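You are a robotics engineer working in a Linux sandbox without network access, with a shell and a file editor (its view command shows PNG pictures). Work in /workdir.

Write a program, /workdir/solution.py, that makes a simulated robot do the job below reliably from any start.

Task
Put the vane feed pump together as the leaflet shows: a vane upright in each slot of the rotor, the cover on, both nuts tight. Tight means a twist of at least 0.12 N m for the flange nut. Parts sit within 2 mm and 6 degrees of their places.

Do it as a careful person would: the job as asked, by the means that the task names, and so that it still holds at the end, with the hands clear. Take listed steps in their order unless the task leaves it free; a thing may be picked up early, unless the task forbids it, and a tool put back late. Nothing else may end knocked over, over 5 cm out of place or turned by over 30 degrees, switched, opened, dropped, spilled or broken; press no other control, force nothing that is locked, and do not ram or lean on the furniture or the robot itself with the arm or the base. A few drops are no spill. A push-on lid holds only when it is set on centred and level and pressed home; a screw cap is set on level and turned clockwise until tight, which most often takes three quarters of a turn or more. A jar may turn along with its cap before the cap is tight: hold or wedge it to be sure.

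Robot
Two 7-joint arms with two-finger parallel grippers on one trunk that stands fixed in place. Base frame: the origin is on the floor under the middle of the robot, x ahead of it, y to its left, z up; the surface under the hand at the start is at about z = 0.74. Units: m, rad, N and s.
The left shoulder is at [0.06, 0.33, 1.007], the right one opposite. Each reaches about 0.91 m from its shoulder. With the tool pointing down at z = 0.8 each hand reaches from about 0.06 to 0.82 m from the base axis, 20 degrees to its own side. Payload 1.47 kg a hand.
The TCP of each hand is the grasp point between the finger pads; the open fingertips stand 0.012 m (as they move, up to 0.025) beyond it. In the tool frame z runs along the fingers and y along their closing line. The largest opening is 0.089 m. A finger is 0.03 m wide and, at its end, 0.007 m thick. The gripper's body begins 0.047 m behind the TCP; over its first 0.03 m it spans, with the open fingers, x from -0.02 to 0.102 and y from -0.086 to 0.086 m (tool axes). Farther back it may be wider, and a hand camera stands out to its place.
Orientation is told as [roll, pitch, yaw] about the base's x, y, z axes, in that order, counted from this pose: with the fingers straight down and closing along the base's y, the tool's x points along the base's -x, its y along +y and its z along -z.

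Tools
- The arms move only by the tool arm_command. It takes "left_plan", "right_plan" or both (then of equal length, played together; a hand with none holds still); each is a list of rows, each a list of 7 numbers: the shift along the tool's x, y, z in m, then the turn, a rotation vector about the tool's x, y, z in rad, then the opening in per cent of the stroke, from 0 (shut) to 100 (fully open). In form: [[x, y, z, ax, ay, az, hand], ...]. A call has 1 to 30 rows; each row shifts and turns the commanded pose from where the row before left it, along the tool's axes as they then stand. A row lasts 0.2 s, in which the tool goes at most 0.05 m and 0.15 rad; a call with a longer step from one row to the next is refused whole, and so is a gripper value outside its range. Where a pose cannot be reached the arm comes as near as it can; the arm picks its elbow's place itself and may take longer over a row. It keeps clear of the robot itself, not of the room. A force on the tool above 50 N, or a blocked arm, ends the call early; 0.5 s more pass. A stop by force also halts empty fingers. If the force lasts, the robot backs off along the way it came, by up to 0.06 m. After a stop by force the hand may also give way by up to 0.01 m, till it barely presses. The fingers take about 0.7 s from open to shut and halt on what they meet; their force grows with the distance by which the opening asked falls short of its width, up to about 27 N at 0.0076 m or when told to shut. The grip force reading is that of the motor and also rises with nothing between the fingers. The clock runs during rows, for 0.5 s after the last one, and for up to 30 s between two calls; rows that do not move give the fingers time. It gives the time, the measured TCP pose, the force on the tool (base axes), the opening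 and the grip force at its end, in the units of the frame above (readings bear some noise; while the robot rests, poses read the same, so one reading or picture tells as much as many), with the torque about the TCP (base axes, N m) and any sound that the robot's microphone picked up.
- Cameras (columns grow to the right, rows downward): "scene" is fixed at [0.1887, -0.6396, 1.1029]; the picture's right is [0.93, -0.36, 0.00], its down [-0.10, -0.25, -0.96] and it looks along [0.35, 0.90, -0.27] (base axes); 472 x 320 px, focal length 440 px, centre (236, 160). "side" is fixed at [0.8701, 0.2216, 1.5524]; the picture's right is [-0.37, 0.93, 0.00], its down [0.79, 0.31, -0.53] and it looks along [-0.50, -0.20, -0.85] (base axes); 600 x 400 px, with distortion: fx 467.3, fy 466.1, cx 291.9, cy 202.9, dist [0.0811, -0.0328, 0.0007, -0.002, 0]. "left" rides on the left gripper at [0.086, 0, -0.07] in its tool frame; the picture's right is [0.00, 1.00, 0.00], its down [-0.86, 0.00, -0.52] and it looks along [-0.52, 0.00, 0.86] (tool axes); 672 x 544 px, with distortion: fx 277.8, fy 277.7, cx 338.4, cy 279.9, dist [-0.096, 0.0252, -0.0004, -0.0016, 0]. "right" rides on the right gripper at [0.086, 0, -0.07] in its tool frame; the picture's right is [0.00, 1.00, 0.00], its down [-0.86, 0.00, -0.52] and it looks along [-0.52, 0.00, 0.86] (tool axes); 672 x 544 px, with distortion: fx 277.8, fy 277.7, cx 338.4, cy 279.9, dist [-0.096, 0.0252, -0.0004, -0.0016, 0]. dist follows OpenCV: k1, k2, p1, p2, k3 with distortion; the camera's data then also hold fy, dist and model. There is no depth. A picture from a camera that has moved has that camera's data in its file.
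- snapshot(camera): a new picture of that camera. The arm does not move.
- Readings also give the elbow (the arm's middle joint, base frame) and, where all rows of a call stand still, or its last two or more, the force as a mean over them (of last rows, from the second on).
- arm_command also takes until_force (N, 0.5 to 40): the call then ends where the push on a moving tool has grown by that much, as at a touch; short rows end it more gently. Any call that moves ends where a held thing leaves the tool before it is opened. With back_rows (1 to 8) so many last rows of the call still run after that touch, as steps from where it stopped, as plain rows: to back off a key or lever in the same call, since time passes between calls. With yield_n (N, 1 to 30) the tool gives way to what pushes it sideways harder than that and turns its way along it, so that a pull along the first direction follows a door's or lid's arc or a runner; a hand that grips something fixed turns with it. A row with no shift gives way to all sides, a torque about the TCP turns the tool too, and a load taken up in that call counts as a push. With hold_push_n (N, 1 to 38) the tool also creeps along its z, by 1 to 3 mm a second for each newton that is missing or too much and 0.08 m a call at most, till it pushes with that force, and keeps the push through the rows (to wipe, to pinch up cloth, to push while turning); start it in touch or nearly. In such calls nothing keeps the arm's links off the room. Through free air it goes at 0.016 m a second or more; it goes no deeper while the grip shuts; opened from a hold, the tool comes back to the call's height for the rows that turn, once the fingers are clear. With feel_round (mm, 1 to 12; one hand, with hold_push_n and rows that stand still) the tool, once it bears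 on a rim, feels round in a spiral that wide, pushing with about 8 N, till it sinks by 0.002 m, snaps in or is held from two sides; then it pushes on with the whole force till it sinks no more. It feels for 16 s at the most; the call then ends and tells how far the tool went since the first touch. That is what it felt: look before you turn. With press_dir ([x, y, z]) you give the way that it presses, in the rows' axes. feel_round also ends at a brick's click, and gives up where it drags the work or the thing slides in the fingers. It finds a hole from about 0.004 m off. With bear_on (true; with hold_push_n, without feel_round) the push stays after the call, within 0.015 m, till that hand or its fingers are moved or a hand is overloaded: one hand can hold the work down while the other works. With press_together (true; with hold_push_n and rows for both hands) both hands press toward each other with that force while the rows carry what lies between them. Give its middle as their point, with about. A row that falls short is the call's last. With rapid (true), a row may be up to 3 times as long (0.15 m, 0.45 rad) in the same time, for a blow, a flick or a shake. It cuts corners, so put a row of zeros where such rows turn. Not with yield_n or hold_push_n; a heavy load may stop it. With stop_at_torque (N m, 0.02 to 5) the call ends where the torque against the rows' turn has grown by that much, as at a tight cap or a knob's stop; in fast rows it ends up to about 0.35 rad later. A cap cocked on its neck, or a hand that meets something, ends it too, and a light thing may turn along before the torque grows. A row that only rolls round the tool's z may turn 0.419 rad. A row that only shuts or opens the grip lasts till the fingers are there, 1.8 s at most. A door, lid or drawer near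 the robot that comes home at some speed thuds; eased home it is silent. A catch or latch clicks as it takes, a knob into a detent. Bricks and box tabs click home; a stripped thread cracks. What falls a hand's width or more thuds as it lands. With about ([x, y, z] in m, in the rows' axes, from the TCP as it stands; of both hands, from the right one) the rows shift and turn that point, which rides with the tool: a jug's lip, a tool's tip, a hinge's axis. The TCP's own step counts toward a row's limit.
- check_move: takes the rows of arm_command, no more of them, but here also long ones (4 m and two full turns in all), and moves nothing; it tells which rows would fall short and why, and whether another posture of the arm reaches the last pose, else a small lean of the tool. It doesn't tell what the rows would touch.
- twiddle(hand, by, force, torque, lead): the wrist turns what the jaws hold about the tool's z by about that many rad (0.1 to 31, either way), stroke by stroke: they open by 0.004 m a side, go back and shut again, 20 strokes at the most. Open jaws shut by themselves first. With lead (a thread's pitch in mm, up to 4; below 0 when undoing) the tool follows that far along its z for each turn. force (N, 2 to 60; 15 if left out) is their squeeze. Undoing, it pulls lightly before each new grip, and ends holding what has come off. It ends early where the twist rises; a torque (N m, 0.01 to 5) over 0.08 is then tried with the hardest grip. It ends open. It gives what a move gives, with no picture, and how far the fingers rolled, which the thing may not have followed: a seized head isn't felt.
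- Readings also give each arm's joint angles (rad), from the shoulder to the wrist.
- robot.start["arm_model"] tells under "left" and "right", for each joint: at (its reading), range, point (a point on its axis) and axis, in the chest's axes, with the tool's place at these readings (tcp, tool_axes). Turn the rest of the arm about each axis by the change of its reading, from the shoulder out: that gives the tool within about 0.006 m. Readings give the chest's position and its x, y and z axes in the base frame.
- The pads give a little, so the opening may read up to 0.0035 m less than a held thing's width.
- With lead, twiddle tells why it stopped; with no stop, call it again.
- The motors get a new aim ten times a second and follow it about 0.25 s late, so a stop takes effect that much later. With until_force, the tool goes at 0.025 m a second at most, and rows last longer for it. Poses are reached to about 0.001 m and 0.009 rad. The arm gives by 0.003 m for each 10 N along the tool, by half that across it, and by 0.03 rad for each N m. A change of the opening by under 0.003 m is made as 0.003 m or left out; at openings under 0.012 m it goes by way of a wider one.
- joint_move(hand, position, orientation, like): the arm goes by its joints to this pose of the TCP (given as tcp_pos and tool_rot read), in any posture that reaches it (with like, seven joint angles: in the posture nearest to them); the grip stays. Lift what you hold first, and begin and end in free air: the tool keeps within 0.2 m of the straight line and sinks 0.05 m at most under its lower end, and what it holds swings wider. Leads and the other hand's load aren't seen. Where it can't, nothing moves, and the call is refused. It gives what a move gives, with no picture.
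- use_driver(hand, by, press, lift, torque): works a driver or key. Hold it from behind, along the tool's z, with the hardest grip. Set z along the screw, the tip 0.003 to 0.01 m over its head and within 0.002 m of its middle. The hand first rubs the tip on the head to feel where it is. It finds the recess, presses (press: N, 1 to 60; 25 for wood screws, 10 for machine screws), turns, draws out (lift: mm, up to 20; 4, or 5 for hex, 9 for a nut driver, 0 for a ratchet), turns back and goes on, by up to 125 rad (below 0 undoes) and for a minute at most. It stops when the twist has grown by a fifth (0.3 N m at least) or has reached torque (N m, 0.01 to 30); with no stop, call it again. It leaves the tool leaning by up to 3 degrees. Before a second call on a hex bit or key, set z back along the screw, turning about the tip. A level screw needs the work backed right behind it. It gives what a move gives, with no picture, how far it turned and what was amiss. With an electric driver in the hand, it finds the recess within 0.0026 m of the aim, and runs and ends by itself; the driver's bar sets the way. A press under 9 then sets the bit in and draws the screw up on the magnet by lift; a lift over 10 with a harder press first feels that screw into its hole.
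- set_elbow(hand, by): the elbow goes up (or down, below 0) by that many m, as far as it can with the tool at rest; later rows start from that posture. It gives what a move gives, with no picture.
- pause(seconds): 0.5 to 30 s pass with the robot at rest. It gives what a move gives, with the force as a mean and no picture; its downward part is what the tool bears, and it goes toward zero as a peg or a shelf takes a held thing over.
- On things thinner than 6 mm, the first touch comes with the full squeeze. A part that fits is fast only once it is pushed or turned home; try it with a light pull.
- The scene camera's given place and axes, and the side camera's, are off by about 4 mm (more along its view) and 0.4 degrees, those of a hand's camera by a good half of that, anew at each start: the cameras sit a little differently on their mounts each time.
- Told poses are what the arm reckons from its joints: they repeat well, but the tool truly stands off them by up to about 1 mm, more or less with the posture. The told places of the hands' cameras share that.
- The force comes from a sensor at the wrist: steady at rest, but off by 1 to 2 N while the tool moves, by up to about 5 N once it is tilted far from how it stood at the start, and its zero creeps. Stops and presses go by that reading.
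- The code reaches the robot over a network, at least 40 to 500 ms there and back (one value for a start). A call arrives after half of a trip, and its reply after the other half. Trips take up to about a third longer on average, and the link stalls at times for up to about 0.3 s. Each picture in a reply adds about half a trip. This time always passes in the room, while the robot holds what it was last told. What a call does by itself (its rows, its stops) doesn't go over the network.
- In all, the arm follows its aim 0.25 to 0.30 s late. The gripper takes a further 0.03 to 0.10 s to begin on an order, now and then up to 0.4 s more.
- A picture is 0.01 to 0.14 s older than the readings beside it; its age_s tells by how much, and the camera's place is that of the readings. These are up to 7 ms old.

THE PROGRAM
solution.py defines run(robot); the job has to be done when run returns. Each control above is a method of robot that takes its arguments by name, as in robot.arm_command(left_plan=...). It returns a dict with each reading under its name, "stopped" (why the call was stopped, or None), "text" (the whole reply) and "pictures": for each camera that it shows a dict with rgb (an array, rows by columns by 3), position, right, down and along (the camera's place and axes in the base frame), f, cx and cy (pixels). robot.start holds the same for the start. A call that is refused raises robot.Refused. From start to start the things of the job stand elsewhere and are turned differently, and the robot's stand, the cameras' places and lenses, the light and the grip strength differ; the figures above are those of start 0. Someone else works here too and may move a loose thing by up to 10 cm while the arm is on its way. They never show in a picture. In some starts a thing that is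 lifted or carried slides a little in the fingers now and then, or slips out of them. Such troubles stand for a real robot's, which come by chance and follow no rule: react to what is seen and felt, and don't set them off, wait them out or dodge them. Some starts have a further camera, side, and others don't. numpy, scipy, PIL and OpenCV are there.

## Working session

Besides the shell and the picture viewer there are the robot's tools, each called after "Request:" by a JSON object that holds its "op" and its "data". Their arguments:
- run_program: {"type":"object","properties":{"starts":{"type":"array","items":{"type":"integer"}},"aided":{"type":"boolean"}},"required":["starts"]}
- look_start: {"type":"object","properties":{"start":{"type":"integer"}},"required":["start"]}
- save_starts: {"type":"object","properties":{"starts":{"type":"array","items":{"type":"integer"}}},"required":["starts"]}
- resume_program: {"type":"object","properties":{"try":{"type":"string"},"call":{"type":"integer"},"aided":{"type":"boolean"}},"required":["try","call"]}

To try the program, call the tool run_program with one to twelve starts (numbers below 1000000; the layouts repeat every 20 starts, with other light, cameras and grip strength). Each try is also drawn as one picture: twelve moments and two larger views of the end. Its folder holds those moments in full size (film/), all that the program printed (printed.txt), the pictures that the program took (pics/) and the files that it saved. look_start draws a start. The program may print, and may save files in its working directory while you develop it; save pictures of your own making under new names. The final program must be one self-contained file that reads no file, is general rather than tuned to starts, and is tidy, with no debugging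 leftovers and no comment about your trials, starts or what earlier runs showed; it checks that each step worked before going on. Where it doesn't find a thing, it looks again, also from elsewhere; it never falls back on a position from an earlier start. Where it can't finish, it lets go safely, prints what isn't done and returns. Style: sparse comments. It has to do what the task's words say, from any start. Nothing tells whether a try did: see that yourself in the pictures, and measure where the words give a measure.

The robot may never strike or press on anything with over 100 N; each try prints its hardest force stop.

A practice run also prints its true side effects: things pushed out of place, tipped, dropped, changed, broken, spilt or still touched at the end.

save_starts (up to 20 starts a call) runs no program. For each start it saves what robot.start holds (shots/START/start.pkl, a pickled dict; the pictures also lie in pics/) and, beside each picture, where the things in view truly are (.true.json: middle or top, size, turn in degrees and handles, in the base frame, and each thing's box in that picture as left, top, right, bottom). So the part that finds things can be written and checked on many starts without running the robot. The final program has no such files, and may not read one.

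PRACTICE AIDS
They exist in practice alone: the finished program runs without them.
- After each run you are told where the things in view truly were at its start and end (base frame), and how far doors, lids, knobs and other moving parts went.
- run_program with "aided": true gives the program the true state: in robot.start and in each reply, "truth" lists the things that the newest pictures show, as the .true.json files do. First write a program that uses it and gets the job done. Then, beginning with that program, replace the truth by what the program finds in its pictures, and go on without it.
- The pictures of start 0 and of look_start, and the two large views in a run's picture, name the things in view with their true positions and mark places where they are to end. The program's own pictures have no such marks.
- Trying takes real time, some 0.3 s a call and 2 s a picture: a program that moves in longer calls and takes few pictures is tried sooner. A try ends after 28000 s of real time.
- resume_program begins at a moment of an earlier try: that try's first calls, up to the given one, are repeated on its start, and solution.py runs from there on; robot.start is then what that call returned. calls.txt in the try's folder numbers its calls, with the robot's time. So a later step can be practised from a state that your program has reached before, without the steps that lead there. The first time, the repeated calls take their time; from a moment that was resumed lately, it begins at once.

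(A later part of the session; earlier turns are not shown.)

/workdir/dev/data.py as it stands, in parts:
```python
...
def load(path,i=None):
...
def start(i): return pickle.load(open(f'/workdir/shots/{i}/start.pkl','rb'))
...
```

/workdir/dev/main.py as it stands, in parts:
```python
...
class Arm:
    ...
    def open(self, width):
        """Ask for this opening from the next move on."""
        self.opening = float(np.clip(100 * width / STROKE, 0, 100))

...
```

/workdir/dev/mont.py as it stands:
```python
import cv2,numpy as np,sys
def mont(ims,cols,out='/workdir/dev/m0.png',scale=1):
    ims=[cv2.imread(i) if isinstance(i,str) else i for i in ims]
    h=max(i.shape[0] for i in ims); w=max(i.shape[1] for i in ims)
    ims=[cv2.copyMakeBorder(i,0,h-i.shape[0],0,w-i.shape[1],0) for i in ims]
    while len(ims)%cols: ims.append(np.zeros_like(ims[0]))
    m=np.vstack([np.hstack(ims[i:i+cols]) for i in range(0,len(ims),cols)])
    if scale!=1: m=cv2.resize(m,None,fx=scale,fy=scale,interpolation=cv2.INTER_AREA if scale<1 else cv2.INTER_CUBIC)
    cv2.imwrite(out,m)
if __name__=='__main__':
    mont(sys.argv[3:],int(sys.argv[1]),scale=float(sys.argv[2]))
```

```bash
cd /workdir/dev; cat src/60_plan.py src/70_work.py
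```

```text
# ---------------------------------------------------------------- grasps

def stance(part):
    """The frame that grips refer to: the part's own, squared up if it lies on its side."""
    pose = part.pose
    if not part.lying:
        return pose
    axis = unit(pose.rot[:, 2] * (1, 1, 0))
    across = np.cross(UP, axis)
    wide = part.shape is VANE and abs(pose.rot[2, 1]) > abs(pose.rot[2, 0])
    return Pose(pose.pos, np.c_[across, UP, axis] if wide else np.c_[-UP, across, axis])


class Grip:
    """A way to hold a part: the tool's pose in the part's frame, before (pose) and after (hold) it shuts.

    The hand comes from the z of facing, closes along its y and leans by pitch about that line.
    The given point of the part lies at side across the pads and at depth from their tips (all in mm).
    A part that is met askew turns square to the pads.
    """

    def __init__(self, width, facing, point, side, depth, pitch=0.0, skew=0.0, cost=0.0):
        self.width, self.span, self.cost = width * MM, (width + 10 * abs(skew)) * MM, cost
        rot = facing @ TOOL_DOWN @ turn(y=pitch)
        self.hold = Pose(np.array(point) * MM - rot @ (side * MM, 0, fingertip(self.width) - depth * MM), rot)
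        self.pose = Pose(rot=turn(*facing[:, 2] * skew)) @ self.hold


SKEWS = [(0, 0), (-0.24, 2.8), (0.24, 2.8)]


def grips_from_above(shape, pitches=(0.0,)):
    """Grips on the upper end of an upright part; each table lists choices with their costs."""
    spins = {RING: [(54, a, 0) for a in range(0, 360, 15)],
             ROTOR: [(38.6, a + b, 1.0 * (b > 0)) for a in range(0, 360, 90) for b in (0, 25, 45, 65)],
             VANE: [(6, 0, 0), (6, 180, 0), (11, 90, 3), (11, 270, 3)],
             COVER: [(22, a, 0) for a in range(0, 360, 60)],
             NUT: [(14, a, 0) for a in range(0, 360, 60)]}[shape]
    depths = {RING: [(7.5, 0), (5.5, 1)], ROTOR: [(7, 0), (5, 1)], VANE: [(7.5, 0), (6, 0.5), (4.5, 1.5)],
              COVER: [(11, 0), (8, 1)], NUT: [(7, 0), (5, 1.5)]}[shape]
    sides = {VANE: [(4, 0), (9, 0.3), (-4, 0.5), (-9, 0.8), (13, 2), (-13, 2.5)],
             NUT: [(0, 0), (7, 0.7), (-7, 1), (11, 2), (-11, 2.3), (13, 4), (-13, 4.3)]}.get(shape, [(0, 0)])
    if any(pitches):
        sides = [(0, 0), (10, 1), (-10, 1)]
    top = (0, 0, {COVER: 28.3, NUT: 6}.get(shape, 9))
    choices = itertools.product(spins, depths, sides, SKEWS if shape is NUT else SKEWS[:1], pitches)
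    return [Grip(width, turn(z=math.radians(spin)), top, side, depth, pitch, skew, a + b + c + d + 4 * abs(pitch))
            for (width, spin, a), (depth, b), (side, c), (skew, d), pitch in choices]


def facings(part, quarters):
    """Frames over a lying part, the first with x toward its foot; each with the part's extent along its axes."""
    rot, size = stance(part).rot, np.ptp(part.shape.corners, axis=0) / MM
    first = rot.T @ turn(z=math.atan2(-rot[1, 2], -rot[0, 2]))
    return [(facing, size @ np.abs(facing)) for facing in (first @ turn(z=k * PI / 2) for k in quarters)]


def grips_as_it_lies(part, quarters, sides):
    """Grips from above on a part that lies on its side; each side tells where the part's outer end is."""
    return [Grip(width, facing, (0, 0, 0), side - np.sign(side) * length / 2, min(height / 2 - 1.3, 6), 0, skew, a + b)
            for facing, (length, width, height) in facings(part, quarters) for side, a in sides for skew, b in SKEWS]


def corner_grips(part):
    """Grips with the lowest corner of the leaning pads, for a part that lies in a gutter."""
    choices = itertools.product(facings(part, range(4)), (-0.55, -0.3, 0.3, 0.55), (-3, 0, 3, 6), SKEWS)
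    return [Grip(width, facing, (-np.sign(pitch) * shift, 0, 1.2 - height / 2), -16 * np.sign(pitch), 0, pitch, skew,
                 4 + 0.3 * abs(shift + 3) + cost)
            for (facing, (_, width, height)), pitch, shift, (skew, cost) in choices]


@functools.lru_cache(None)
def hand_points(narrow, wide):
    """Points on the hand's outside while it opens from narrow to wide."""
    points = []
    for k, box in enumerate(hand_boxes(narrow, wide)):
        step, pad = (2.5 * MM, 0) if k < 4 else (7 * MM, 2 * MM)
        axes = [np.linspace(a - pad, b + pad, int((b - a) / step) + 2) for a, b in box.reshape(3, 2)]
        block = np.stack(np.meshgrid(*axes, indexing="ij"), -1)
        shell = np.ones(block.shape[:3], bool)
        shell[1:-1, 1:-1, 1:-1] = False
        points.append(block[shell])
    return np.vstack(points)


class Room:
    """How much room the hand has, from a height map grown sideways by several margins (mm)."""
    MARGINS = (1, 2, 3, 5)

    def __init__(self, heights):
        self.maps = [cv2.dilate(heights, cv2.getStructuringElement(cv2.MORPH_ELLIPSE, (2 * m + 1,) * 2))
                     for m in self.MARGINS]

    def cost(self, tool, narrow, wide, rise=0.0):
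        """The cost of having the hand here, and how far it has to stay above, up to rise."""
        points = tool @ hand_points(narrow, wide)
        cells = FINE.index(points)
        overlap = np.array([(heights[cells] - points[:, 2]).max() for heights in self.maps]) + 0.4 * MM
        lift = float(np.clip(overlap[0], 0, rise))
        return (np.inf, 6, 2.5, 1, 0)[int((overlap <= lift + 1e-4).sum())], lift


@dataclasses.dataclass
class Plan:
    """Take the part with this grip, coming with this opening, and let it go lift above the target."""
    arm: Arm
    part: Body
    grip: Grip
    opening: float
    target: Pose = None
    lift: float = 0.0
    cost: float = np.inf

    @property
    def tool(self):
        return stance(self.part) @ self.grip.pose


def posture_cost(bench, arm, tool):
    """The effort of a pose and of the way to it, raised where a move has failed before."""
    history = sum((1 + (who is arm)) * (0.7 + 2 * (np.linalg.norm(old.rot - tool.rot) < 0.5))
                  for who, old in bench.mishaps if apart(old.pos, tool.pos) < 20 * MM)
    return history + max(arm.effort(tool), arm.effort(tool.moved(z=max(0.02, TRAVEL_Z - tool.pos[2]))))


def ways_to_take(bench, room, part, grips):
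    frame = stance(part)
    for grip in grips:
        tool = frame @ grip.pose
        postures = [posture_cost(bench, arm, tool) if tool.tilt > 2.2 else np.inf for arm in bench.arms]
        if min(postures) < np.inf:
            crowding, opening = min((room.cost(tool, grip.width, grip.span + gap)[0] + cost, grip.span + gap)
                                    for gap, cost in ((8 * MM, 0), (5 * MM, 1.5)))
            for arm, posture in zip(bench.arms, postures):
                yield Plan(arm, part, grip, opening, cost=crowding + posture + grip.cost + 0.7 * arm.parked)


def plan_move(bench, part, grips, targets, rise=0.0):
    """The best way to take a part to one of the target poses, or None."""
    room, best, least = Room(bench.heights(but=part)), None, np.inf
    for plan in sorted(ways_to_take(bench, room, part, grips), key=lambda plan: plan.cost):
        arm, grip = plan.arm, plan.grip
        if plan.cost >= least:
            break
        roll = arm.roll(plan.tool)
        for target in targets:
            tool = target @ grip.hold
            cost = plan.cost + posture_cost(bench, arm, tool) + 0.1 * abs(arm.roll(tool) - roll)
            if cost < least:
                crowding, lift = room.cost(tool, grip.width, grip.width + 5 * MM, rise)
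                if cost + crowding < least:
                    least = cost + crowding
                    best = dataclasses.replace(plan, target=target, lift=lift, cost=least)
    return best


def seats(bench, shape):
    """The free places of a kind of part in the pump, in each way round that it may take."""
    housing = bench.housing.pose
    middle = housing.along(z=STACK / 2 - BORE_DEPTH)
    if shape is RING:
        places = [middle]
    elif shape is ROTOR:
        places = [middle.along(x=SHAFT_X)]
    elif shape is VANE:
        slots = [bench.fitted_part(ROTOR).pose.turned(z=k * PI / 2) for k in range(4)]
        places = [slot.along(x=(14.2 if slot.rot[:, 0] @ housing.rot[:, 0] > 0.7 else 14.7) * MM) for slot in slots]
    elif shape is COVER:
        places = [housing.along(z=COVER_GAP)]
    else:
        places = [housing.along(y=side * STUD_Y, z=COVER_GAP + EAR + NUT_HEIGHT / 2) for side in (1, -1)]
    taken = [body.pos for body in bench.fitted if body.shape is shape]
    ways = {RING: 24, ROTOR: 4, VANE: 2, COVER: 2, NUT: 12}[shape]
    return [place.turned(z=2 * PI * k / ways) for place in places for k in range(ways)
            if all(apart(place.pos, pos) > 8 * MM for pos in taken)]


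def perches(bench, shape):
    """Places to stand a small part on top of the pump, which is high enough for a level hand."""
    if shape is VANE:
        base, spots = bench.fitted_part(ROTOR).pose, [(13.3, 45 + 90 * k, 9) for k in range(4)]
    else:
        base, spots = bench.housing.pose.along(z=COVER_GAP), [(23.5, a, 14.3) for a in (-30, 0, 30, 150, 180, 210)]
    points = [base @ (turn(z=math.radians(a)) @ (r * MM, 0, z * MM)) for r, a, z in spots]
    return [resting(shape, rot, point[:2], point[2]) for point in points for rot in spins(360, 10)
            if all(apart(point, body.pos) > 15 * MM for body in bench.loose if body.top > HOUSING_Z)]


def clearings(bench, part, rot):
    """The part, turned about the vertical from rot, at the most open places on the board."""
    space = ndimage.distance_transform_edt(np.abs(bench.heights(but=part) - BOARD_Z) < MM) * FINE.cell
    places = FINE.peaks(space, 25 * MM, min(part.shape.radius + 8 * MM, 0.9 * space.max()), 4)
    return [resting(part.shape, spin @ rot, xy, BOARD_Z) for xy in places for spin in spins(360, 30)]


def plan_fit(bench, part):
    if part.pose.tilt < 0.8:
        rise = {ROTOR: 9 * MM, VANE: 10 * MM}.get(part.shape, 0.0)
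        return plan_move(bench, part, grips_from_above(part.shape), seats(bench, part.shape), rise)


def plan_stand(bench, part):
    """Take a lying part so that one end sticks out beside the pads, and stand it on that end."""
    if part.lying and part.shape in (VANE, NUT):
        sides = [(-22, 0), (-25, 0.5), (-27.5, 2)] if part.shape is VANE else [(-20.5, 0)]
        targets = perches(bench, part.shape)
        plans = [plan_move(bench, part, grips_as_it_lies(part, [0], sides), targets)]
        if part.shape is VANE:
            plans.append(plan_move(bench, part, grips_as_it_lies(part, [2], sides), [t.turned(x=PI) for t in targets]))
        return cheapest(plans)


def plan_shift(bench, part):
    """Take a part out of a tight spot in whatever way it can be held, and put it in the open."""
    if part.lying:
        grips = grips_as_it_lies(part, range(4), [(0, 0), (18, 1), (-18, 1), (22, 3), (-22, 3)]) + corner_grips(part)
        return plan_move(bench, part, grips, clearings(bench, part, stance(part).rot), 2 * MM)
    grips = grips_from_above(part.shape) + grips_from_above(part.shape, (-0.55, -0.3, 0.3, 0.55))
    return plan_move(bench, part, grips, clearings(bench, part, np.eye(3)), 4 * MM)


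def cheapest(plans):
    return min(filter(None, plans), key=lambda plan: plan.cost, default=None)


# ---------------------------------------------------------------- the job

STEPS = [RING, ROTOR, VANE, VANE, VANE, VANE, COVER, NUT, NUT]
# How high over its seat a part first meets the pump, and under which height it has found its way in.
ENTRY = {RING: 8 * MM, ROTOR: 18 * MM, VANE: 18 * MM, COVER: 26 * MM, NUT: 16 * MM}
INSIDE = {RING: 2.5 * MM, ROTOR: 11.5 * MM, VANE: 13 * MM, COVER: 2.5 * MM, NUT: 13 * MM}
# The opening with which the fingertips press on a fitted part, and the height of that face over its origin.
PRESS = {RING: (43 * MM, 9 * MM), ROTOR: (20 * MM, 9 * MM), VANE: (0.0, 9 * MM), COVER: (0.0, 36.5 * MM),
         NUT: (10 * MM, 6 * MM)}


class Fitter:
    def __init__(self, robot):
        self.robot, self.bench = robot, Bench(robot)
        self.tight = 0

    def holds(self, plan):
        return 0.55 * plan.grip.width - MM < plan.arm.width < plan.grip.width + 2.5 * MM

    def lose(self, plan):
        """The part is not in the hand: forget its place, and look where it may have gone."""
        note("  LOST", plan.arm.width / MM, plan.arm.pose.pos / MM)
        bench, arm = self.bench, plan.arm
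        bench.loose.remove(plan.part)
        spot = arm.pose @ (0, 0, fingertip(arm.width))
        if arm.aim.tilt < 2:
            arm.turn_down()
        arm.rise()
        bench.review([bench.look_from(arm, spot[:2] + shift, HOUSING_Z + 0.11, yaw)
                      for shift, yaw in self.glances(arm, spot)])

    def glances(self, arm, spot):
        yaw = arm.bearing(spot) + arm.side * float(np.clip(arm.joints[6] + PI, 1.2, 2 * PI - 1.2))
        return [(-0.03 * np.array([math.cos(a), math.sin(a)]), a) for a in (yaw - 0.7, yaw + 0.7)]

    def take(self, plan):
        """Pick the part up; returns its pose in the tool frame, or None."""
        bench, arm, part, grip = self.bench, plan.arm, plan.part, plan.grip
        bench.use(arm)
        arm.open(STROKE)
        above = arm.upright((*part.pos[:2], max(TRAVEL_Z, part.top + 0.07)), arm.roll(plan.tool))
        arm.travel(min((above.along(x=-x * MM) for x in (50, 25, 0)), key=lambda pose: arm.effort(pose) == np.inf))
        views = [arm.look()]
        if not bench.locate(part, views):
            return None
        bench.review(views)
        if not self.has_room(plan):
            return None
        up = part.pose.rot[:, 2] if part.leaning else UP
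        clear = part.top - (plan.tool @ (0, 0, fingertip(grip.width)))[2]
        arm.open(plan.opening)
        arm.travel(plan.tool.moved(*up * clear).moved(z=26 * MM))
        views.append(arm.look())
        if not bench.locate(part, views) or not self.has_room(plan):
            arm.rise()
            return None
        tool = plan.tool
        arm.move(tool.moved(*up * clear).moved(z=8 * MM), step=0.01, rest=1)
        arm.creep(tool, force=4)
        error = tool.inv() @ arm.pose
        note("  at part", dd(tool, arm.pose), arm.halted)
        if np.linalg.norm(error.pos) < (1.8 * MM if arm.halted else 3 * MM):
            arm.grip(0)
            note("  gripped", arm.width / MM, grip.width / MM, arm.force)
            if self.holds(plan):
                held = grip.hold.inv().moved(*(tool.inv() @ arm.pose).pos * (-1, 0, -1))
                arm.rise()
                return held
            arm.grip(plan.opening)
        bench.mishaps.append((arm, tool))
        arm.rise()
        return None

    def has_room(self, plan):
        room = Room(self.bench.heights(but=plan.part))
        return plan.part in self.bench.loose and room.cost(plan.tool, plan.grip.width, plan.opening, MM)[0] < np.inf

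    def let_go(self, plan):
        plan.arm.grip(plan.arm.width + 5 * MM)
        plan.arm.rise()

    def set_down(self, plan, held):
        """Lower the part on its target till it touches, and let it go."""
        arm, part = plan.arm, plan.part
        tool = plan.target @ held.inv()
        arm.travel(tool.moved(z=15 * MM))
        if not self.holds(plan):
            return self.lose(plan)
        if arm.creep(tool.moved(z=plan.lift + 3 * MM), force=4):
            arm.creep(tool.moved(z=plan.lift - 3 * MM), force=3, step=MM)
        note("  set down", dd(tool, arm.pose), arm.halted, arm.force, arm.width / MM)
        self.let_go(plan)
        part.pose = plan.target if plan.target.tilt < 2.5 or part.shape is NUT else plan.target.turned(x=PI)
        part.leaning = False

    def stand(self, plan, held):
        arm = plan.arm
        if not arm.turn_level(plan.target @ held.inv()) and self.holds(plan):
            self.bench.mishaps.append((arm, plan.target @ held.inv()))
            arm.turn_down()
            return self.put_back(plan, held)
        self.set_down(plan, held)
        if arm.aim.tilt < 2:
            arm.turn_down()

    def put_back(self, plan, held):
        rot = stance(plan.part).rot if plan.part.lying else np.eye(3)
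        room = Room(self.bench.heights(but=plan.part))
        places = clearings(self.bench, plan.part, rot)
        tools = [place @ held.inv() for place in places]
        costs = [plan.arm.effort(tool) + room.cost(tool, plan.grip.width, plan.opening, 3 * MM)[0] for tool in tools]
        self.set_down(dataclasses.replace(plan, target=places[int(np.argmin(costs))], lift=0.0), held)

    def shift(self, plan, held):
        lying = plan.part.lying and plan.part.shape is not VANE
        tilt = stance(plan.part).inv() @ plan.part.pose
        self.set_down(plan, held)
        if lying:
            plan.part.pose = plan.target @ tilt

    def sight(self, plan, held):
        """From one picture: the part's pose in the hand, and the target as this arm sees it."""
        bench, shape = self.bench, plan.part.shape
        view = plan.arm.look()
        part = find_in_hand(shape, held, view, bench.fixed)
        housing = refine(HOUSING, bench.housing.pose, [view], bench.fitted + [part], LEVEL)
        change = housing.pose @ bench.housing.pose.inv()
        note("  housing", dd(bench.housing.pose, housing.pose), housing.support)
        if shape is VANE:
            rotor = bench.fitted_part(ROTOR)
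            others = [body for body in bench.fixed if body is not rotor] + [part]
            seen = refine(ROTOR, change @ rotor.pose, [view], others, (0.3 * MM, 0.3 * MM, 0.1 * MM, 1e-3, 1e-3, 0.1), (3, 2, 1.5))
            note("  rotor", dd(change @ rotor.pose, seen.pose), seen.support)
            change = seen.pose @ rotor.pose.inv()
        return view.tool.inv() @ part.pose, change @ plan.target

    def insert(self, plan, held):
        """Bring the part into its seat and let it go there; True if it sits."""
        bench, arm, shape = self.bench, plan.arm, plan.part.shape
        entry, bottom = ENTRY[shape], plan.lift or -1.5 * MM
        arm.travel(plan.target.moved(z=entry + 10 * MM) @ held.inv())
        for attempt in range(4):
            if not self.holds(plan):
                return self.lose(plan)
            held, target = self.sight(plan, held)
            tool = target @ held.inv()
            arm.descend(tool.moved(z=bottom), entry + 2 * MM - bottom)
            note("  down", dd(tool, arm.pose), arm.halted, arm.force, arm.width / MM)
            if attempt and arm.pose.pos[2] - tool.pos[2] > INSIDE[shape] and self.holds(plan):
                arm.feel(10)
                note("  felt", dd(tool, arm.pose), arm.text[-300:])
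            if arm.pose.pos[2] - tool.pos[2] < INSIDE[shape] and self.holds(plan):
                return self.seat(plan, target)
            arm.move(Pose((*arm.aim.pos[:2], tool.pos[2] + entry + 10 * MM), arm.aim.rot), step=5 * MM, rest=2)
        bench.mishaps += [(arm, tool)]
        return self.put_back(plan, held)

    def seat(self, plan, target):
        """Let the part slide home, press on it, and see that it sits."""
        bench, arm, part = self.bench, plan.arm, plan.part
        if part.shape is VANE:
            inward = unit((bench.fitted_part(ROTOR).pos - plan.target.pos) * (1, 1, 0))
            arm.creep(arm.aim.moved(*inward * 1.4 * MM), step=0.7 * MM)
            note("  nudged", dd(target, arm.pose @ plan.grip.hold.inv()), arm.halted, arm.force)
        arm.grip(arm.width + 5 * MM)
        arm.move(arm.aim.moved(z=22 * MM), step=8 * MM)
        height = self.press(arm, part.shape, target)
        arm.rise()
        seen = self.inspect(arm, part.shape, plan.target.moved(z=height if part.shape is NUT else 0))
        bench.loose.remove(part)
        bench.fitted.append(Body(part.shape, plan.target.moved(z=height if part.shape is NUT else 0)))
        return True

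    def press(self, arm, shape, seat):
        """Press on a fitted part with the fingertips; returns how high over its seat it stands."""
        opening, face = PRESS[shape]
        tool = Pose(seat @ (0, 0, face + fingertip(opening)), turn(*swing(arm.aim.rot[:, 2], -UP)) @ arm.aim.rot)
        arm.open(opening)
        arm.move(Pose((*tool.pos[:2], arm.aim.pos[2]), tool.rot))
        if arm.creep(tool.moved(z=3 * MM), force=8):
            arm.creep(tool.moved(z=-5 * MM), force=8, step=1.5 * MM)
        note("  pressed", (arm.pose.pos[2] - tool.pos[2]) / MM, arm.halted, arm.force, arm.width / MM)
        return arm.pose.pos[2] - tool.pos[2]

    def inspect(self, arm, shape, seat):
        bench = self.bench
        arm.open(STROKE)
        arm.travel(Pose((*seat.pos[:2], TRAVEL_Z + 10 * MM), arm.aim.rot).along(x=-25 * MM))
        view = arm.look()
        housing = refine(HOUSING, bench.housing.pose, [view], bench.fitted + [Body(shape, seat)], LEVEL)
        want = housing.pose @ bench.housing.pose.inv() @ seat
        seen = refine(shape, want, [view], bench.fixed, (MM, MM, 0.3 * MM, 0.02, 0.02, 0.1))
        note("  check", dd(want, seen.pose), seen.support, housing.support, sample(view.colours, view.project(want @ np.array([[0, 0, 9 * MM]]))))
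        return seen

    def fit(self, shape):
        """Get one part of this kind into the pump."""
        bench = self.bench
        for _ in range(12):
            parts = bench.find(shape)
            if not parts:
                raise Trouble(f"no {NAMES[shape]} is to be found")
            neighbours = [b for b in bench.loose if any(0 < apart(b.pos, p.pos) < b.shape.radius + 0.06 for p in parts)]
            for planner, action, movable in ((plan_fit, self.insert, parts), (plan_stand, self.stand, parts),
                                             (plan_shift, self.shift, parts), (plan_shift, self.shift, neighbours)):
                plan = cheapest(planner(bench, part) for part in movable)
                if plan:
                    break
            else:
                raise Trouble(f"the {NAMES[shape]} cannot be gripped where it lies")
            note(NAMES[plan.part.shape].upper(), planner.__name__, plan.arm.hand, plan.part.pos / MM, "cost", plan.cost, "grip", plan.grip.cost, "lift", plan.lift / MM)
            held = self.take(plan)
            if held and action(plan, held):
                return
        raise Trouble(f"the {NAMES[shape]} does not go in")

    def tighten(self, nut):
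        """Run the nut down till it is tight, and feel that it sits on the cover."""
        bench = self.bench
        seat = Pose((*nut.pos[:2], HOUSING_Z + COVER_GAP + EAR + NUT_HEIGHT / 2))
        tools = [(arm, arm.upright(seat @ (0, 0, 0.5 * MM + fingertip(14 * MM)), PI)) for arm in bench.arms]
        arm, tool = min(tools, key=lambda choice: posture_cost(bench, *choice) + 0.7 * choice[0].parked)
        height = max(nut.pos[2] - seat.pos[2], 0)
        bench.use(arm)
        arm.open(23 * MM)
        arm.travel(tool.moved(z=height + 20 * MM))
        view = arm.look()
        housing = refine(HOUSING, bench.housing.pose, [view], bench.fitted, LEVEL)
        note("TIGHTEN", arm.hand, height / MM, dd(bench.housing.pose, housing.pose), housing.support)
        tool = Pose(housing.pose @ (bench.housing.pose.inv() @ tool.pos), tool.rot)
        arm.descend(tool.moved(z=height), 7 * MM)
        for _ in range(10):
            reply = arm.twiddle(np.clip((height + 0.6 * MM) / PITCH * 2 * PI, 3, 16))
            height = max(arm.pose.pos[2] - tool.pos[2], 0)
            note("  height", dd(tool, arm.pose))
            if reply["stopped"]:
                break
            arm.move(Pose(tool.moved(z=height).pos, turn(*swing(arm.aim.rot[:, 2], -UP)) @ arm.aim.rot))
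        arm.move(arm.aim.moved(z=16 * MM), step=8 * MM)
        height = self.press(arm, NUT, Pose((*tool.pos[:2], seat.pos[2] + tool.pos[2] - tools[0][1].pos[2])))
        nut.pose = seat.moved(z=height)
        arm.rise()

    def assemble(self):
        self.bench.explore()
        self.finish()

    def finish(self):
        for shape in STEPS[len(self.bench.fitted):]:
            self.fit(shape)
        for nut in self.bench.fitted[-2:] * 2:
            self.tighten(nut)
        for arm in self.bench.arms:
            arm.open(STROKE)
            arm.park()
```

```bash
cd /workdir/dev; cat x_log.py x_run.py build.py lg show.py ik.py t_plan.py; ls /workdir /workdir/tries 2>/dev/null | head -80
```

```text
import pickle, time
LOG = []
NOTES = []
def note(*a, end='\n'):
    with np.printoptions(precision=2, suppress=True, linewidth=200):
        NOTES.append(' '.join(str(np.round(x, 2) if isinstance(x, (np.ndarray, float)) else x) for x in a) + end)
def dd(a, b):
    d = departure(a, b)
    return np.r_[d[:3] / MM, np.degrees(d[3:])]
def hd(a, b):
    return np.r_[(b.pos - a.pos) / MM, np.degrees(rotvec(b.rot @ a.rot.T))]
def look(self, tag=''):
    picture = self.robot.snapshot(camera=self.hand)["pictures"][self.hand]
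    meta = {k: v for k, v in picture.items() if k != 'rgb'}
    LOG.append(dict(tag=tag, hand=self.hand, pos=self.pose.pos, rot=self.pose.rot, width=self.width, joints=self.joints, meta=meta,
                    bias=self.bias, mount=(self.mount.pos, self.mount.rot), wood=self.wood,
                    png=cv2.imencode('.png', np.ascontiguousarray(picture['rgb']))[1].tobytes()))
    note(f'[v{len(LOG) - 1}]', end='')
    return View(picture, self)
Arm.look = look
FITS = []
_refine = refine
SHAPES = dict(RING=RING, ROTOR=ROTOR, VANE=VANE, COVER=COVER, NUT=NUT, HOUSING=HOUSING, PLATE=PLATE, BOARD=BOARD)
def _name(shape): return next(k for k, v in SHAPES.items() if v is shape)
def refine(shape, start, views, others=(), *a, **k):
    body = _refine(shape, start, views, others, *a, **k)
    FITS.append(dict(at=len(LOG) - 1, shape=_name(shape), start=(start.pos, start.rot), pose=(body.pose.pos, body.pose.rot), support=body.support,
                     bias=views[-1].arm.bias, n=len(views), others=[(_name(o.shape), o.pose.pos, o.pose.rot) for o in others], a=a, k=k))
    return body
def dump(name='views.pkl'):
    pickle.dump(LOG, open(name, 'wb'))
    pickle.dump(FITS, open('fits.pkl', 'wb'))


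class Counted:
    def __init__(self, robot, calls=0):
        self._robot, self.calls, self.Refused, self.start, self.last = robot, calls, robot.Refused, robot.start, {}
    def __getattr__(self, name):
        def call(**k):
            self.calls += 1
            self.last = getattr(self._robot, name)(**k)
            odd = {q: v for q, v in self.last.items() if v and not q.startswith(('left', 'right', 'chest', 'clock', 'text', 'pictures', 'truth', 'fingers rolled', 'strokes')) and 'as much as was asked' not in str(v)}
            if odd and name != 'twiddle': note(f'  !{self.calls}', name, odd)
            return self.last
        return call

def _pack(o):
    if isinstance(o, Shape): return ('#shape', _name(o))
    if isinstance(o, Counted): return ('#robot',)
    if isinstance(o, (Pose, Body, Arm, Bench, Fitter, Plan, Grip)): return ('#obj', type(o).__name__, id(o), {k: _pack(v) for k, v in vars(o).items()})
    if isinstance(o, list): return [_pack(v) for v in o]
    if isinstance(o, tuple): return ('#tuple', [_pack(v) for v in o])
    return o

def _unpack(o, robot, memo):
    if isinstance(o, list): return [_unpack(v, robot, memo) for v in o]
    if isinstance(o, tuple) and o and isinstance(o[0], str) and o[0][0] == '#':
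        if o[0] == '#shape': return SHAPES[o[1]]
        if o[0] == '#robot': return robot
        if o[0] == '#tuple': return tuple(_unpack(o[1], robot, memo))
        if o[2] not in memo:
            memo[o[2]] = x = object.__new__(globals()[o[1]])
            vars(x).update({k: _unpack(v, robot, memo) for k, v in o[3].items()})
        return memo[o[2]]
    return o

CHECKS = {}
def checkpoint(fitter, *more):
    CHECKS[fitter.robot.calls] = __import__('zlib').compress(pickle.dumps(_pack([fitter, *more])))
    note(f'<{fitter.robot.calls}>', end='')

def restore(robot, run, call):
    import glob, zlib
    c = pickle.load(open(sorted(glob.glob(f'/workdir/runs/{run}*/checks.pkl'))[0], 'rb'))[call]
    return _unpack(pickle.loads(zlib.decompress(c)), Counted(robot, call) if robot else None, {})

_dump = dump
def dump():
    _dump()
    pickle.dump(CHECKS, open('checks.pkl', 'wb'))
    open('log.txt', 'w').write(''.join(NOTES))

def _wrap(name):
    inner = getattr(Fitter, name)
    def outer(self, *a):
        checkpoint(self, name, *a)
        return inner(self, *a)
    setattr(Fitter, name, outer)
for _n in ('fit', 'take', 'insert', 'tighten', 'stand', 'shift', 'lose'):
    _wrap(_n)
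def run(robot):
    import traceback
    fitter = Fitter(Counted(robot))
    try:
        fitter.assemble()
        print('DONE', fitter.robot.calls)
    except Exception as e:
        note(traceback.format_exc())
        print('TROUBLE', repr(e))
    finally:
        dump()
import glob,sys,re
src=''.join(open(f).read() for f in sorted(glob.glob('/workdir/dev/src/*.py')))
quiet='\n\ndef note(*a, **k): pass\ndef dd(a, b):\n    d = departure(a, b)\n    return np.r_[d[:3] / MM, np.degrees(d[3:])]\nhd = dd\n'
open('/workdir/dev/main.py','w').write(src+quiet)
if sys.argv[1:]==['final']:
    src=''.join(l for l in src.splitlines(True) if not l.lstrip().startswith('note('))
    extra=''
else:
    extra=''.join('\n\n'+open(f).read() for f in sys.argv[1:])
open('/workdir/solution.py','w').write(src.rstrip('\n')+'\n'+extra)
#!/usr/bin/env python3
import sys,glob,re
s=open(sorted(glob.glob(f'/workdir/runs/{sys.argv[1]}*'))[0]+'/log.txt').read()
s=re.sub(r' *!\d+ arm_command \{("(left|right) joints allow|.stopped.: "stopped in row \d+ \(\w+ hand\): the force on the tool changed)[^\n]*\n','',s)
s=re.sub(' +',' ',s).replace('[ ','[').replace(' ]',']')
L=s.splitlines()
if len(sys.argv)>3:
    a=next(i for i,l in enumerate(L) if sys.argv[2] in l); L=L[a:a+int(sys.argv[3])]
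elif len(sys.argv)>2: L=[l for l in L if re.search(sys.argv[2],l)]
print('\n'.join(l[:230] for l in L))
"""show.py run view[:shape]... -> crops with the fitted outlines"""
from main import *
import pickle,sys,glob
from mont import mont
np.set_printoptions(precision=2,suppress=True,linewidth=200)
SH=dict(RING=RING,ROTOR=ROTOR,VANE=VANE,COVER=COVER,NUT=NUT,HOUSING=HOUSING,PLATE=PLATE,BOARD=BOARD)
class A: pass
def runlog(run):
    d=sorted(glob.glob(f'/workdir/runs/{run}*'))[0]
    return pickle.load(open(d+'/views.pkl','rb')),pickle.load(open(d+'/fits.pkl','rb'))
def view_of(e,bias=None):
    a=A(); a.hand=e['hand']; a.pose=Pose(e['pos'],e['rot']); a.width=e['width']; a.bias=e['bias']; a.mount=Pose(*e['mount']); a.wood=e['wood']
    v=View(dict(e['meta'],rgb=cv2.imdecode(np.frombuffer(e['png'],np.uint8),1)),a)
    if bias is not None: a.bias=bias
    return v
def bgr(v): return np.ascontiguousarray(v.image.astype(np.uint8)[...,::-1])
def crop(v,centre,half=40,zoom=6,edges=(),gamma=0.7):
    c=np.round(v.project(np.asarray(centre))).astype(int)
    im=cv2.copyMakeBorder(bgr(v),400,400,400,400,0); c=np.clip(c,-300,[970,840])
    im=im[c[1]-half+400:c[1]+half+400,c[0]-half+400:c[0]+half+400]
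    im=(255*(cv2.resize(im,None,fx=zoom,fy=zoom,interpolation=cv2.INTER_CUBIC)/255.)**gamma).astype('uint8')
    for pts,col in zip(edges,[(0,0,255),(0,255,0),(255,128,0),(0,255,255)]*9):
        for p in (v.project(pts)-c+half+0.5)*zoom-0.5:
            cv2.circle(im,tuple(np.round(p*16).astype(int)),12,col,-1,cv2.LINE_AA,4)
    return im
def tile(L,F,k,half=60,size=420,draw=True):
    v=view_of(L[k]); fs=[f for f in F if f['at']==k][-4:]
    E=[visible_edges(SH[f['shape']],Pose(*f['pose']),v,[Body(SH[n],Pose(p,r)) for n,p,r in f['others']])[0] for f in fs]
    small=[f for f in fs if f['shape']!='HOUSING']
    c=small[0]['pose'][0] if small else v.tool@(0,0,0.035)
    im=crop(v,c,half,size/2/half,E if draw else ())
    cv2.putText(im,str(k),(4,16),0,0.6,(0,255,255),2)
    return im
if __name__=='__main__':
    L,F=runlog(sys.argv[1]); ims=[]
    for a in sys.argv[2:]:
        k,*h=a.split(':')
        if h and h[0]=='full': ims.append(bgr(view_of(L[int(k)])))
        else: ims.append(tile(L,F,int(k),int(h[0]) if h else 60,draw=len(h)<2))
    mont(ims,min(len(ims),3 if ims[0].shape[1]<500 else 2))
from main import *
import pickle,glob
from scipy.optimize import least_squares
np.set_printoptions(precision=2,suppress=True,linewidth=200)
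S=pickle.load(open('/workdir/shots/0/start.pkl','rb'))
CH=Pose(S["chest position"], np.array(S["chest axes"]).T)
def fk(hand,q,all_=False):
    m=S['arm_model'][hand]; T=Pose(); pts=[]
    for p,a,q0,qi in zip(m['point'],m['axis'],m['at'],q):
        R=turn(*np.array(a)*(qi-q0)); p=np.array(p); pts.append(CH@(T@p)); T=T@Pose(p-R@p,R)
    P=CH@T@Pose(m['tcp'],np.array(m['tool_axes']).T)
    return (P,np.array(pts)) if all_ else P
def jac(hand,q):
    P=fk(hand,q); return np.array([departure(P,fk(hand,q+1e-4*e))/1e-4*[3,3,3,1,1,1] for e in np.eye(7)]).T
def ik(hand,goal,like):
    r=np.array(S['arm_model'][hand]['range'])
    f=lambda q: np.r_[departure(goal,fk(hand,q))*[300,300,300,100,100,100],q-like]
    s=least_squares(f,np.clip(like,r[:,0]+.01,r[:,1]-.01),bounds=(r[:,0],r[:,1])); q=s.x
    return q,np.linalg.norm(departure(goal,fk(hand,q))[:3]),np.minimum(q-r[:,0],r[:,1]-q).min(),np.linalg.svd(jac(hand,q))[1][-1]
if __name__=='__main__':
    print(fk('right',S['right_joint angles']).pos,S['right_tcp_pos'],fk('right',S['right_joint angles']).rot)
    Hs=sorted({tuple(np.round(t['centre'][:2],3)) for i in range(20) for t in __import__('truth').truth(i) if t['name']=='feed pump housing'}); print(Hs)
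    for f in sorted(glob.glob('/workdir/runs/012*/views.pkl')):
        L=pickle.load(open(f,'rb'))
        for h in ('left','right'):
            J=np.array([e['joints'] for e in L if e['hand']==h]); print(h,J.min(0),J.max(0))
    rng=np.random.default_rng(0)
    for yaw in (-30,-15,0,20,60,90):
      for xy in ((0.445,-0.075),(0.495,0.025),(0.545,0.125)):
        goal=Pose((*xy,.84),pointing_down((0,0,0),math.radians(yaw)+PI).turned(y=PI/2).rot)
        sols=[ik('right',goal,np.r_[rng.uniform(-1,2),rng.uniform(0,1.3),rng.uniform(-1.5,1.5),2,rng.uniform(-2,2),rng.uniform(-1,2),rng.uniform(-2,2)]) for _ in range(14)]
        sols=sorted([s for s in sols if s[1]<2e-3],key=lambda s:-min(s[2],.6)*s[3])[:2]
        for q,e,m,sv in sols: print(yaw,xy,q,round(m,2),round(sv,2),fk('right',q,True)[1][[3,5]].ravel())
from data import *
import sys
F=pickle.load(open('found.pkl','rb'))
def bench_of(i):
    arms,V=scene(i); a=arms['left']; vs=[v for v in V if v.tag[:3] in('sur','hou')]
    b=Bench.__new__(Bench); b.arms=[arms['right'],arms['left']]; b.housing=Body(HOUSING,Pose(a.H.pos)); b.board=Pose((*a.B.pos[:2],BOARD_Z),a.B.pose.rot); b.fitted=[]; b.mishaps=[]
    b.loose=[Body(KIND[k],p) for k,p in F[i]]
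    b.clutter,_=clutter_map(colour_map(vs,TABLE_Z+3*MM,b.fixed),b.board)
    return b
if __name__=='__main__':
  for i in IDS:
    b=bench_of(i); out=[]; t=time.time()
    for shape in (RING,ROTOR,VANE,VANE,VANE,VANE,COVER,NUT,NUT):
        T=seats(b,shape); part=[p for p in b.loose if p.shape is shape][0]; s=NAMES[shape].split()[-1][:2]
        for k in range(4):
            p=plan_fit(b,part)
            if p: s+=f" {p.arm.hand[0]}{p.cost:.1f}"; break
            p=plan_stand(b,part); w='STAND'
            if not p: p=plan_shift(b,part); w='SHIFT'
            if not p: s+=f' NONE t{math.degrees(part.pose.tilt):.0f}'; break
            s+=f" {w}:{p.arm.hand[0]}{p.cost:.1f}"+(f"/{p.arm.slew(p.target@p.grip.pose):.1f}" if w=='STAND' else '')
            part.pose=p.target if p.target.tilt<2.5 else p.target.turned(x=PI)
        out.append(s)
        b.loose.remove(part); b.fitted.append(Body(shape,p.target if p else T[0]))
    print(i,round(time.time()-t,1),'; '.join(out))
/workdir:
dev
pics
runs
shots
solution.py
start0
```

```bash
cd /workdir/dev; ls ../runs | tail -22 | tr '\n' ' '; echo; for r in 014_start0 014_start7 015_start27 015_start29 015_start31 015_start32 015_start35 015_start37; do echo "== $r"; ./lg $r 'plan_|left the tool|LOST|spot|gone|thud' | awk '/left the tool/{print prev; f=4} f>0{print; f--} {prev=$0}' | cut -c1-200; done
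```

```text
007_start3 007_start5 007_start6 007_start7 007_start8 007_start9 008_start2 009_start2 010_start2 011_start2 012_start14 012_start22 012_start4 013_start2 014_start0 014_start7 015_start27 015_start29 015_start31 015_start32 015_start35 015_start37 
== 014_start0
== 014_start7
<44>ROTOR plan_fit left [382.54 45.31 754.89] cost 0.31 grip 0.0 lift 6.7
<53> !54 arm_command {'stopped': 'stopped in row 7 (left hand): the held thing left the tool; the commanded pose is now the measured one', "left joints allow a turn about the tool's z of": [2.269, -4.
<54> LOST 0.0 [547.57 -25.4 889.34]
[v16][v17] spot rotor [435.03 -2.21 761.] 0.0 0.9
ROTOR plan_fit left [435.03 -2.21 761.] cost 0.27 grip 0.0 lift 6.7
== 015_start27
<177>COVER plan_fit left [412.27 -93.54 751.9] cost 0.16 grip 0.0 lift 0.0
 !186 arm_command {'stopped': 'stopped in row 3 (left hand): the held thing left the tool; the commanded pose is now the measured one', 'stopped in row 3 (left hand)': 'the held thing left the tool; t
<186><187> LOST 0.0 [544.99 -24.5 889.78]
[v38][v39] spot cover [413.45 -95.06 752.] 0.0 0.82
COVER plan_fit left [413.45 -95.06 752.] cost 0.16 grip 0.0 lift 0.0
== 015_start29
== 015_start31
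== 015_start32
<112>VANE plan_fit left [353.2 -75.42 760.97] cost 0.47 grip 0.0 lift 8.11
<121> !122 arm_command {'stopped': 'stopped in row 5 (left hand): the held thing left the tool; the commanded pose is now the measured one', 'heard': 'thud', 'stopped in row 5 (left hand)': 'the held 
<122> LOST 0.0 [428.23 -28.1 891.51]
[v28][v29] spot vane [375.29 -45.6 755.] 90.0 0.72
VANE plan_stand left [375.29 -45.6 755.] cost 0.32 grip 0 lift 0.0
VANE plan_stand left [407.08 -92.84 755.] cost 0.32 grip 0 lift 0.0
<143> !144 arm_command {'stopped': 'stopped in row 4 (left hand): the held thing left the tool; the commanded pose is now the measured one', 'heard': 'thud', 'stopped in row 4 (left hand)': 'the held 
<145> LOST 0.0 [464.13 11.5 857.01]
[v34][v35] spot vane [451.46 -89.86 755.] 90.0 0.9
VANE plan_stand left [451.46 -89.86 755.] cost 0.51 grip 0 lift 0.0
VANE plan_stand left [451.46 -89.86 755.] cost 0.51 grip 0 lift 0.0
 !162 arm_command {'stopped': 'stopped in row 3 (left hand): the held thing left the tool; the commanded pose is now the measured one', 'heard': 'thud', 'stopped in row 3 (left hand)': 'the held thing
<165> LOST 0.0 [465.23 11.6 856.81]
[v38][v39] spot vane [450.69 -54.14 755.] 90.0 0.87
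VANE plan_stand left [450.69 -54.14 755.] cost 1.03 grip 0.5 lift 0.0
== 015_start35
VANE plan_stand right [445. 116. 755.] cost 0.34 grip 0 lift 0.0
<164> !166 joint_move {'stopped': 'stopped (right hand): the held thing left the tool; the commanded pose is now the measured one', 'heard': 'thud', 'stopped (right hand)': 'the held thing left the to
<167> LOST 0.0 [434. -28.7 857.01]
== 015_start37
```

```bash
cd /workdir/dev; sed -n '50,58p' ../runs/014_start7/calls.txt | cut -c1-260; echo; sed -n '183,188p' ../runs/015_start27/calls.txt | cut -c1-260; echo; sed -n '118,123p;140,146p;158,166p' ../runs/015_start32/calls.txt | cut -c1-200; echo; sed -n '161,168p' ../runs/015_start35/calls.txt | cut -c1-200; python3 - <<'E'
import pickle,numpy as np
S=pickle.load(open('/workdir/shots/0/start.pkl','rb'))
for h in ('left','right'):
    m=S['arm_model'][h]
    for k in m: print(h,k,np.round(m[k],3).tolist())
E
```

```text
50 83.9 s arm_command
51 85.7 s arm_command
52 87.0 s arm_command
53 88.5 s arm_command
54 90.5 s arm_command
55 91.8 s arm_command
56 92.7 s arm_command
57 95.8 s arm_command
58 95.9 s snapshot

183 380.6 s arm_command
184 382.3 s arm_command
185 383.9 s arm_command
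186 385.8 s arm_command
187 388.4 s arm_command
188 390.2 s arm_command

118 197.8 s arm_command
119 199.2 s arm_command
120 200.6 s arm_command
121 201.9 s arm_command
122 203.4 s arm_command
123 204.8 s arm_command
140 231.4 s arm_command
141 232.8 s arm_command
142 234.1 s arm_command
143 235.6 s arm_command
144 237.2 s arm_command
145 242.7 s arm_command
146 244.3 s arm_command
158 267.0 s arm_command
159 268.8 s arm_command
160 270.3 s arm_command
161 271.7 s arm_command
162 273.3 s arm_command
163 275.9 s arm_command
164 279.6 s joint_move
165 282.1 s arm_command
166 283.7 s arm_command

161 257.0 s arm_command
162 258.3 s arm_command
163 259.6 s arm_command
164 262.3 s arm_command
165 264.4 s joint_move
166 268.7 s arm_command
167 270.2 s arm_command
168 274.0 s joint_move
left at [0.981, -0.438, -0.592, 1.961, -0.239, 1.551, -2.702]
left range [[-3.054, 3.054], [-2.025, 2.059], [-3.054, 3.054], [-0.052, 3.159], [-3.054, 3.054], [-1.658, 3.107], [-3.054, 3.054]]
left point [[0.06, 0.33, 0.0], [0.06, 0.33, 0.0], [-0.009, 0.433, 0.265], [0.037, 0.417, 0.284], [0.356, 0.287, 0.352], [0.356, 0.287, 0.352], [0.425, 0.255, 0.256]]
left axis [[0.0, 0.0, -1.0], [0.831, 0.556, 0.0], [0.236, -0.352, -0.906], [0.409, 0.882, -0.236], [-0.905, 0.425, 0.02], [0.425, 0.905, -0.0], [0.0, 0.0, 1.0]]Traceback (most recent call last):
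  File "<stdin>", line 5, in <module>
    return _wrapfunc(a, 'round', decimals=decimals, out=out)
    return _wrapit(obj, method, *args, **kwds)
    result = getattr(arr, method)(*args, **kwds)
numpy._core._exceptions._UFuncOutputCastingError: Cannot cast ufunc 'multiply' output from dtype('float64') to dtype('bool') with casting rule 'same_kind'
```

```bash
cd /workdir/dev; python3 show.py 015_start27 2:full 3:full 38:full 39:full
```

```text
(no output)
```

View /workdir/dev/m0.png

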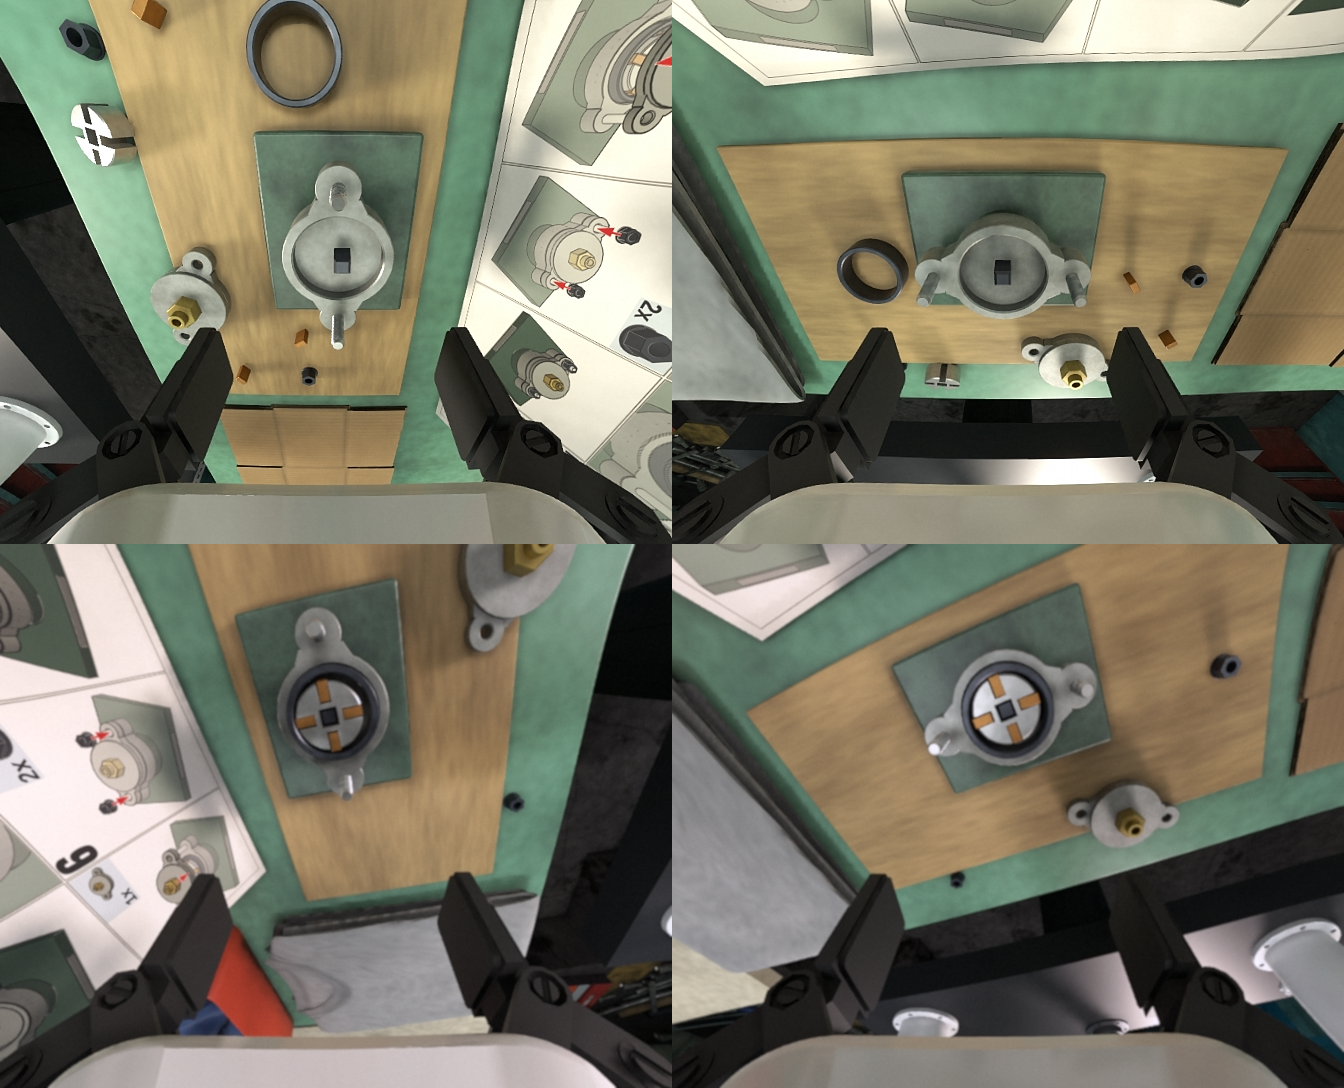

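```bash
cd /workdir/dev; cat > t_tw.py <<'E'
from ik import *
import sys
for f in sorted(sum((glob.glob(f'/workdir/runs/{a}*/views.pkl') for a in sys.argv[1:]),[])):
    L=pickle.load(open(f,'rb')); print(f.split('/')[3])
    for h,side in (('right',-1),('left',1)):
        out=[]
        for k,e in enumerate(L):
            if e['hand']!=h: continue
            b=math.atan2(e['pos'][1]-0.33*side,e['pos'][0]-0.06)
            out.append(f"{e['joints'][0]+side*b:.1f}/{e['joints'][1]:.1f}")
        print(' ',h[0],' '.join(out[::2] if len(out)>30 else out))
E
python3 t_tw.py 014_start0 015_start27 015_start32 015_start37 015_start31
```

```text
014_start0
  r -0.1/0.1 -0.1/0.5 0.0/0.6 0.2/0.7 0.4/0.3 0.2/0.9 0.3/0.9 0.3/0.7 0.3/0.7
  l 0.7/-0.1 0.7/0.4 1.1/0.4 0.8/0.7 0.8/0.4 1.1/-0.1 0.8/0.4 0.6/0.7 1.0/0.6 0.7/0.2 0.7/0.4 0.4/0.8 0.4/0.4 0.0/0.7 0.0/0.3 0.2/0.1 -0.0/0.3 0.2/0.5 0.2/0.4 -0.0/0.3 0.0/0.3 -0.1/0.2 -0.2/0.3 -0.2/0.3
015_start27
  r 0.6/-0.1 0.4/0.3 0.5/0.5 0.7/0.6 1.0/0.3 1.5/-0.4 2.1/-0.6 2.4/-0.8 2.4/-0.8 2.3/-0.8 2.0/-0.9 2.1/-1.0 2.1/-1.1 2.0/-1.1 2.2/-1.1 2.1/-1.0 2.3/-1.0 2.1/-0.9
  l 0.2/0.0 0.2/0.5 0.6/0.3 0.4/0.4 0.4/0.5 0.2/0.0 0.2/0.5 0.6/0.2 0.3/0.5 0.1/0.7 0.4/0.4 -0.0/0.8 0.1/0.5 -0.2/0.6 0.3/0.5 0.3/0.6 -0.1/0.4 0.0/0.3 -0.1/0.4 0.0/0.4
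015_start31
  r 0.8/-0.3 0.8/0.5 1.4/0.5 0.9/0.5 0.7/0.4 0.5/0.2 0.1/0.4 0.3/0.3 0.4/0.3 0.3/0.3 0.1/0.7 0.2/0.5 0.4/-0.5 0.1/-0.3 0.1/0.3 0.1/0.5 -0.3/0.5
  l 0.3/-0.5 0.2/-0.1 0.2/0.1 0.2/0.1 0.4/-0.2 0.4/-0.2 0.4/0.2 0.2/0.1 0.3/-0.0 0.3/-0.5 0.3/-0.1 0.2/0.1 0.3/0.0 0.2/-0.2 0.2/0.1 0.2/0.1 0.3/0.0 0.1/-0.9 0.1/-0.5 0.0/0.1 0.0/0.0
015_start32
  r 1.0/-0.3 0.8/0.4 0.8/0.6 1.0/0.8 1.3/0.6 2.3/0.4 2.1/-0.1 2.2/-1.3 2.2/-1.3 2.2/-1.2 2.2/-1.2
  l 0.2/-0.2 0.2/0.3 0.5/0.0 0.3/0.8 0.3/0.2 -0.1/-0.2 0.1/0.2 0.2/0.0 0.1/0.2 0.1/0.0 0.2/0.2 -0.2/0.3 -0.1/0.1 -0.1/0.3 -0.1/0.5 -0.1/0.1 -0.1/0.6 -0.0/0.1 -0.1/0.5 -0.0/0.3 -0.0/0.2 -0.1/-0.1 -0.1/-0.1
015_start37
  r 1.0/0.2 0.6/0.8 1.0/0.8 0.9/0.8 0.8/0.8 0.8/0.7 0.7/0.9 0.5/1.1 0.6/0.8 1.0/0.5 0.6/0.7 0.9/-0.0 0.1/0.5 -0.1/0.4 -0.0/0.2 0.1/0.2 -0.1/0.1 -0.1/0.2 -0.1/0.2
  l 0.4/-0.1 0.2/0.2 0.3/0.3 0.5/0.4 0.7/0.2 0.7/-0.2 0.7/0.2 0.5/0.4 0.5/0.3 0.7/-0.4 0.7/-0.1 0.5/0.4 0.5/0.3 0.3/0.6 0.3/0.8 0.5/0.4 0.5/0.4 0.2/0.4 0.0/0.6 0.2/0.4 0.2/0.7 0.5/0.7 0.7/0.7 0.4/1.0 0.7/0.7 0.8/0.7 0.9/0.9 2.2/-0.9 2.2/-1.1
```

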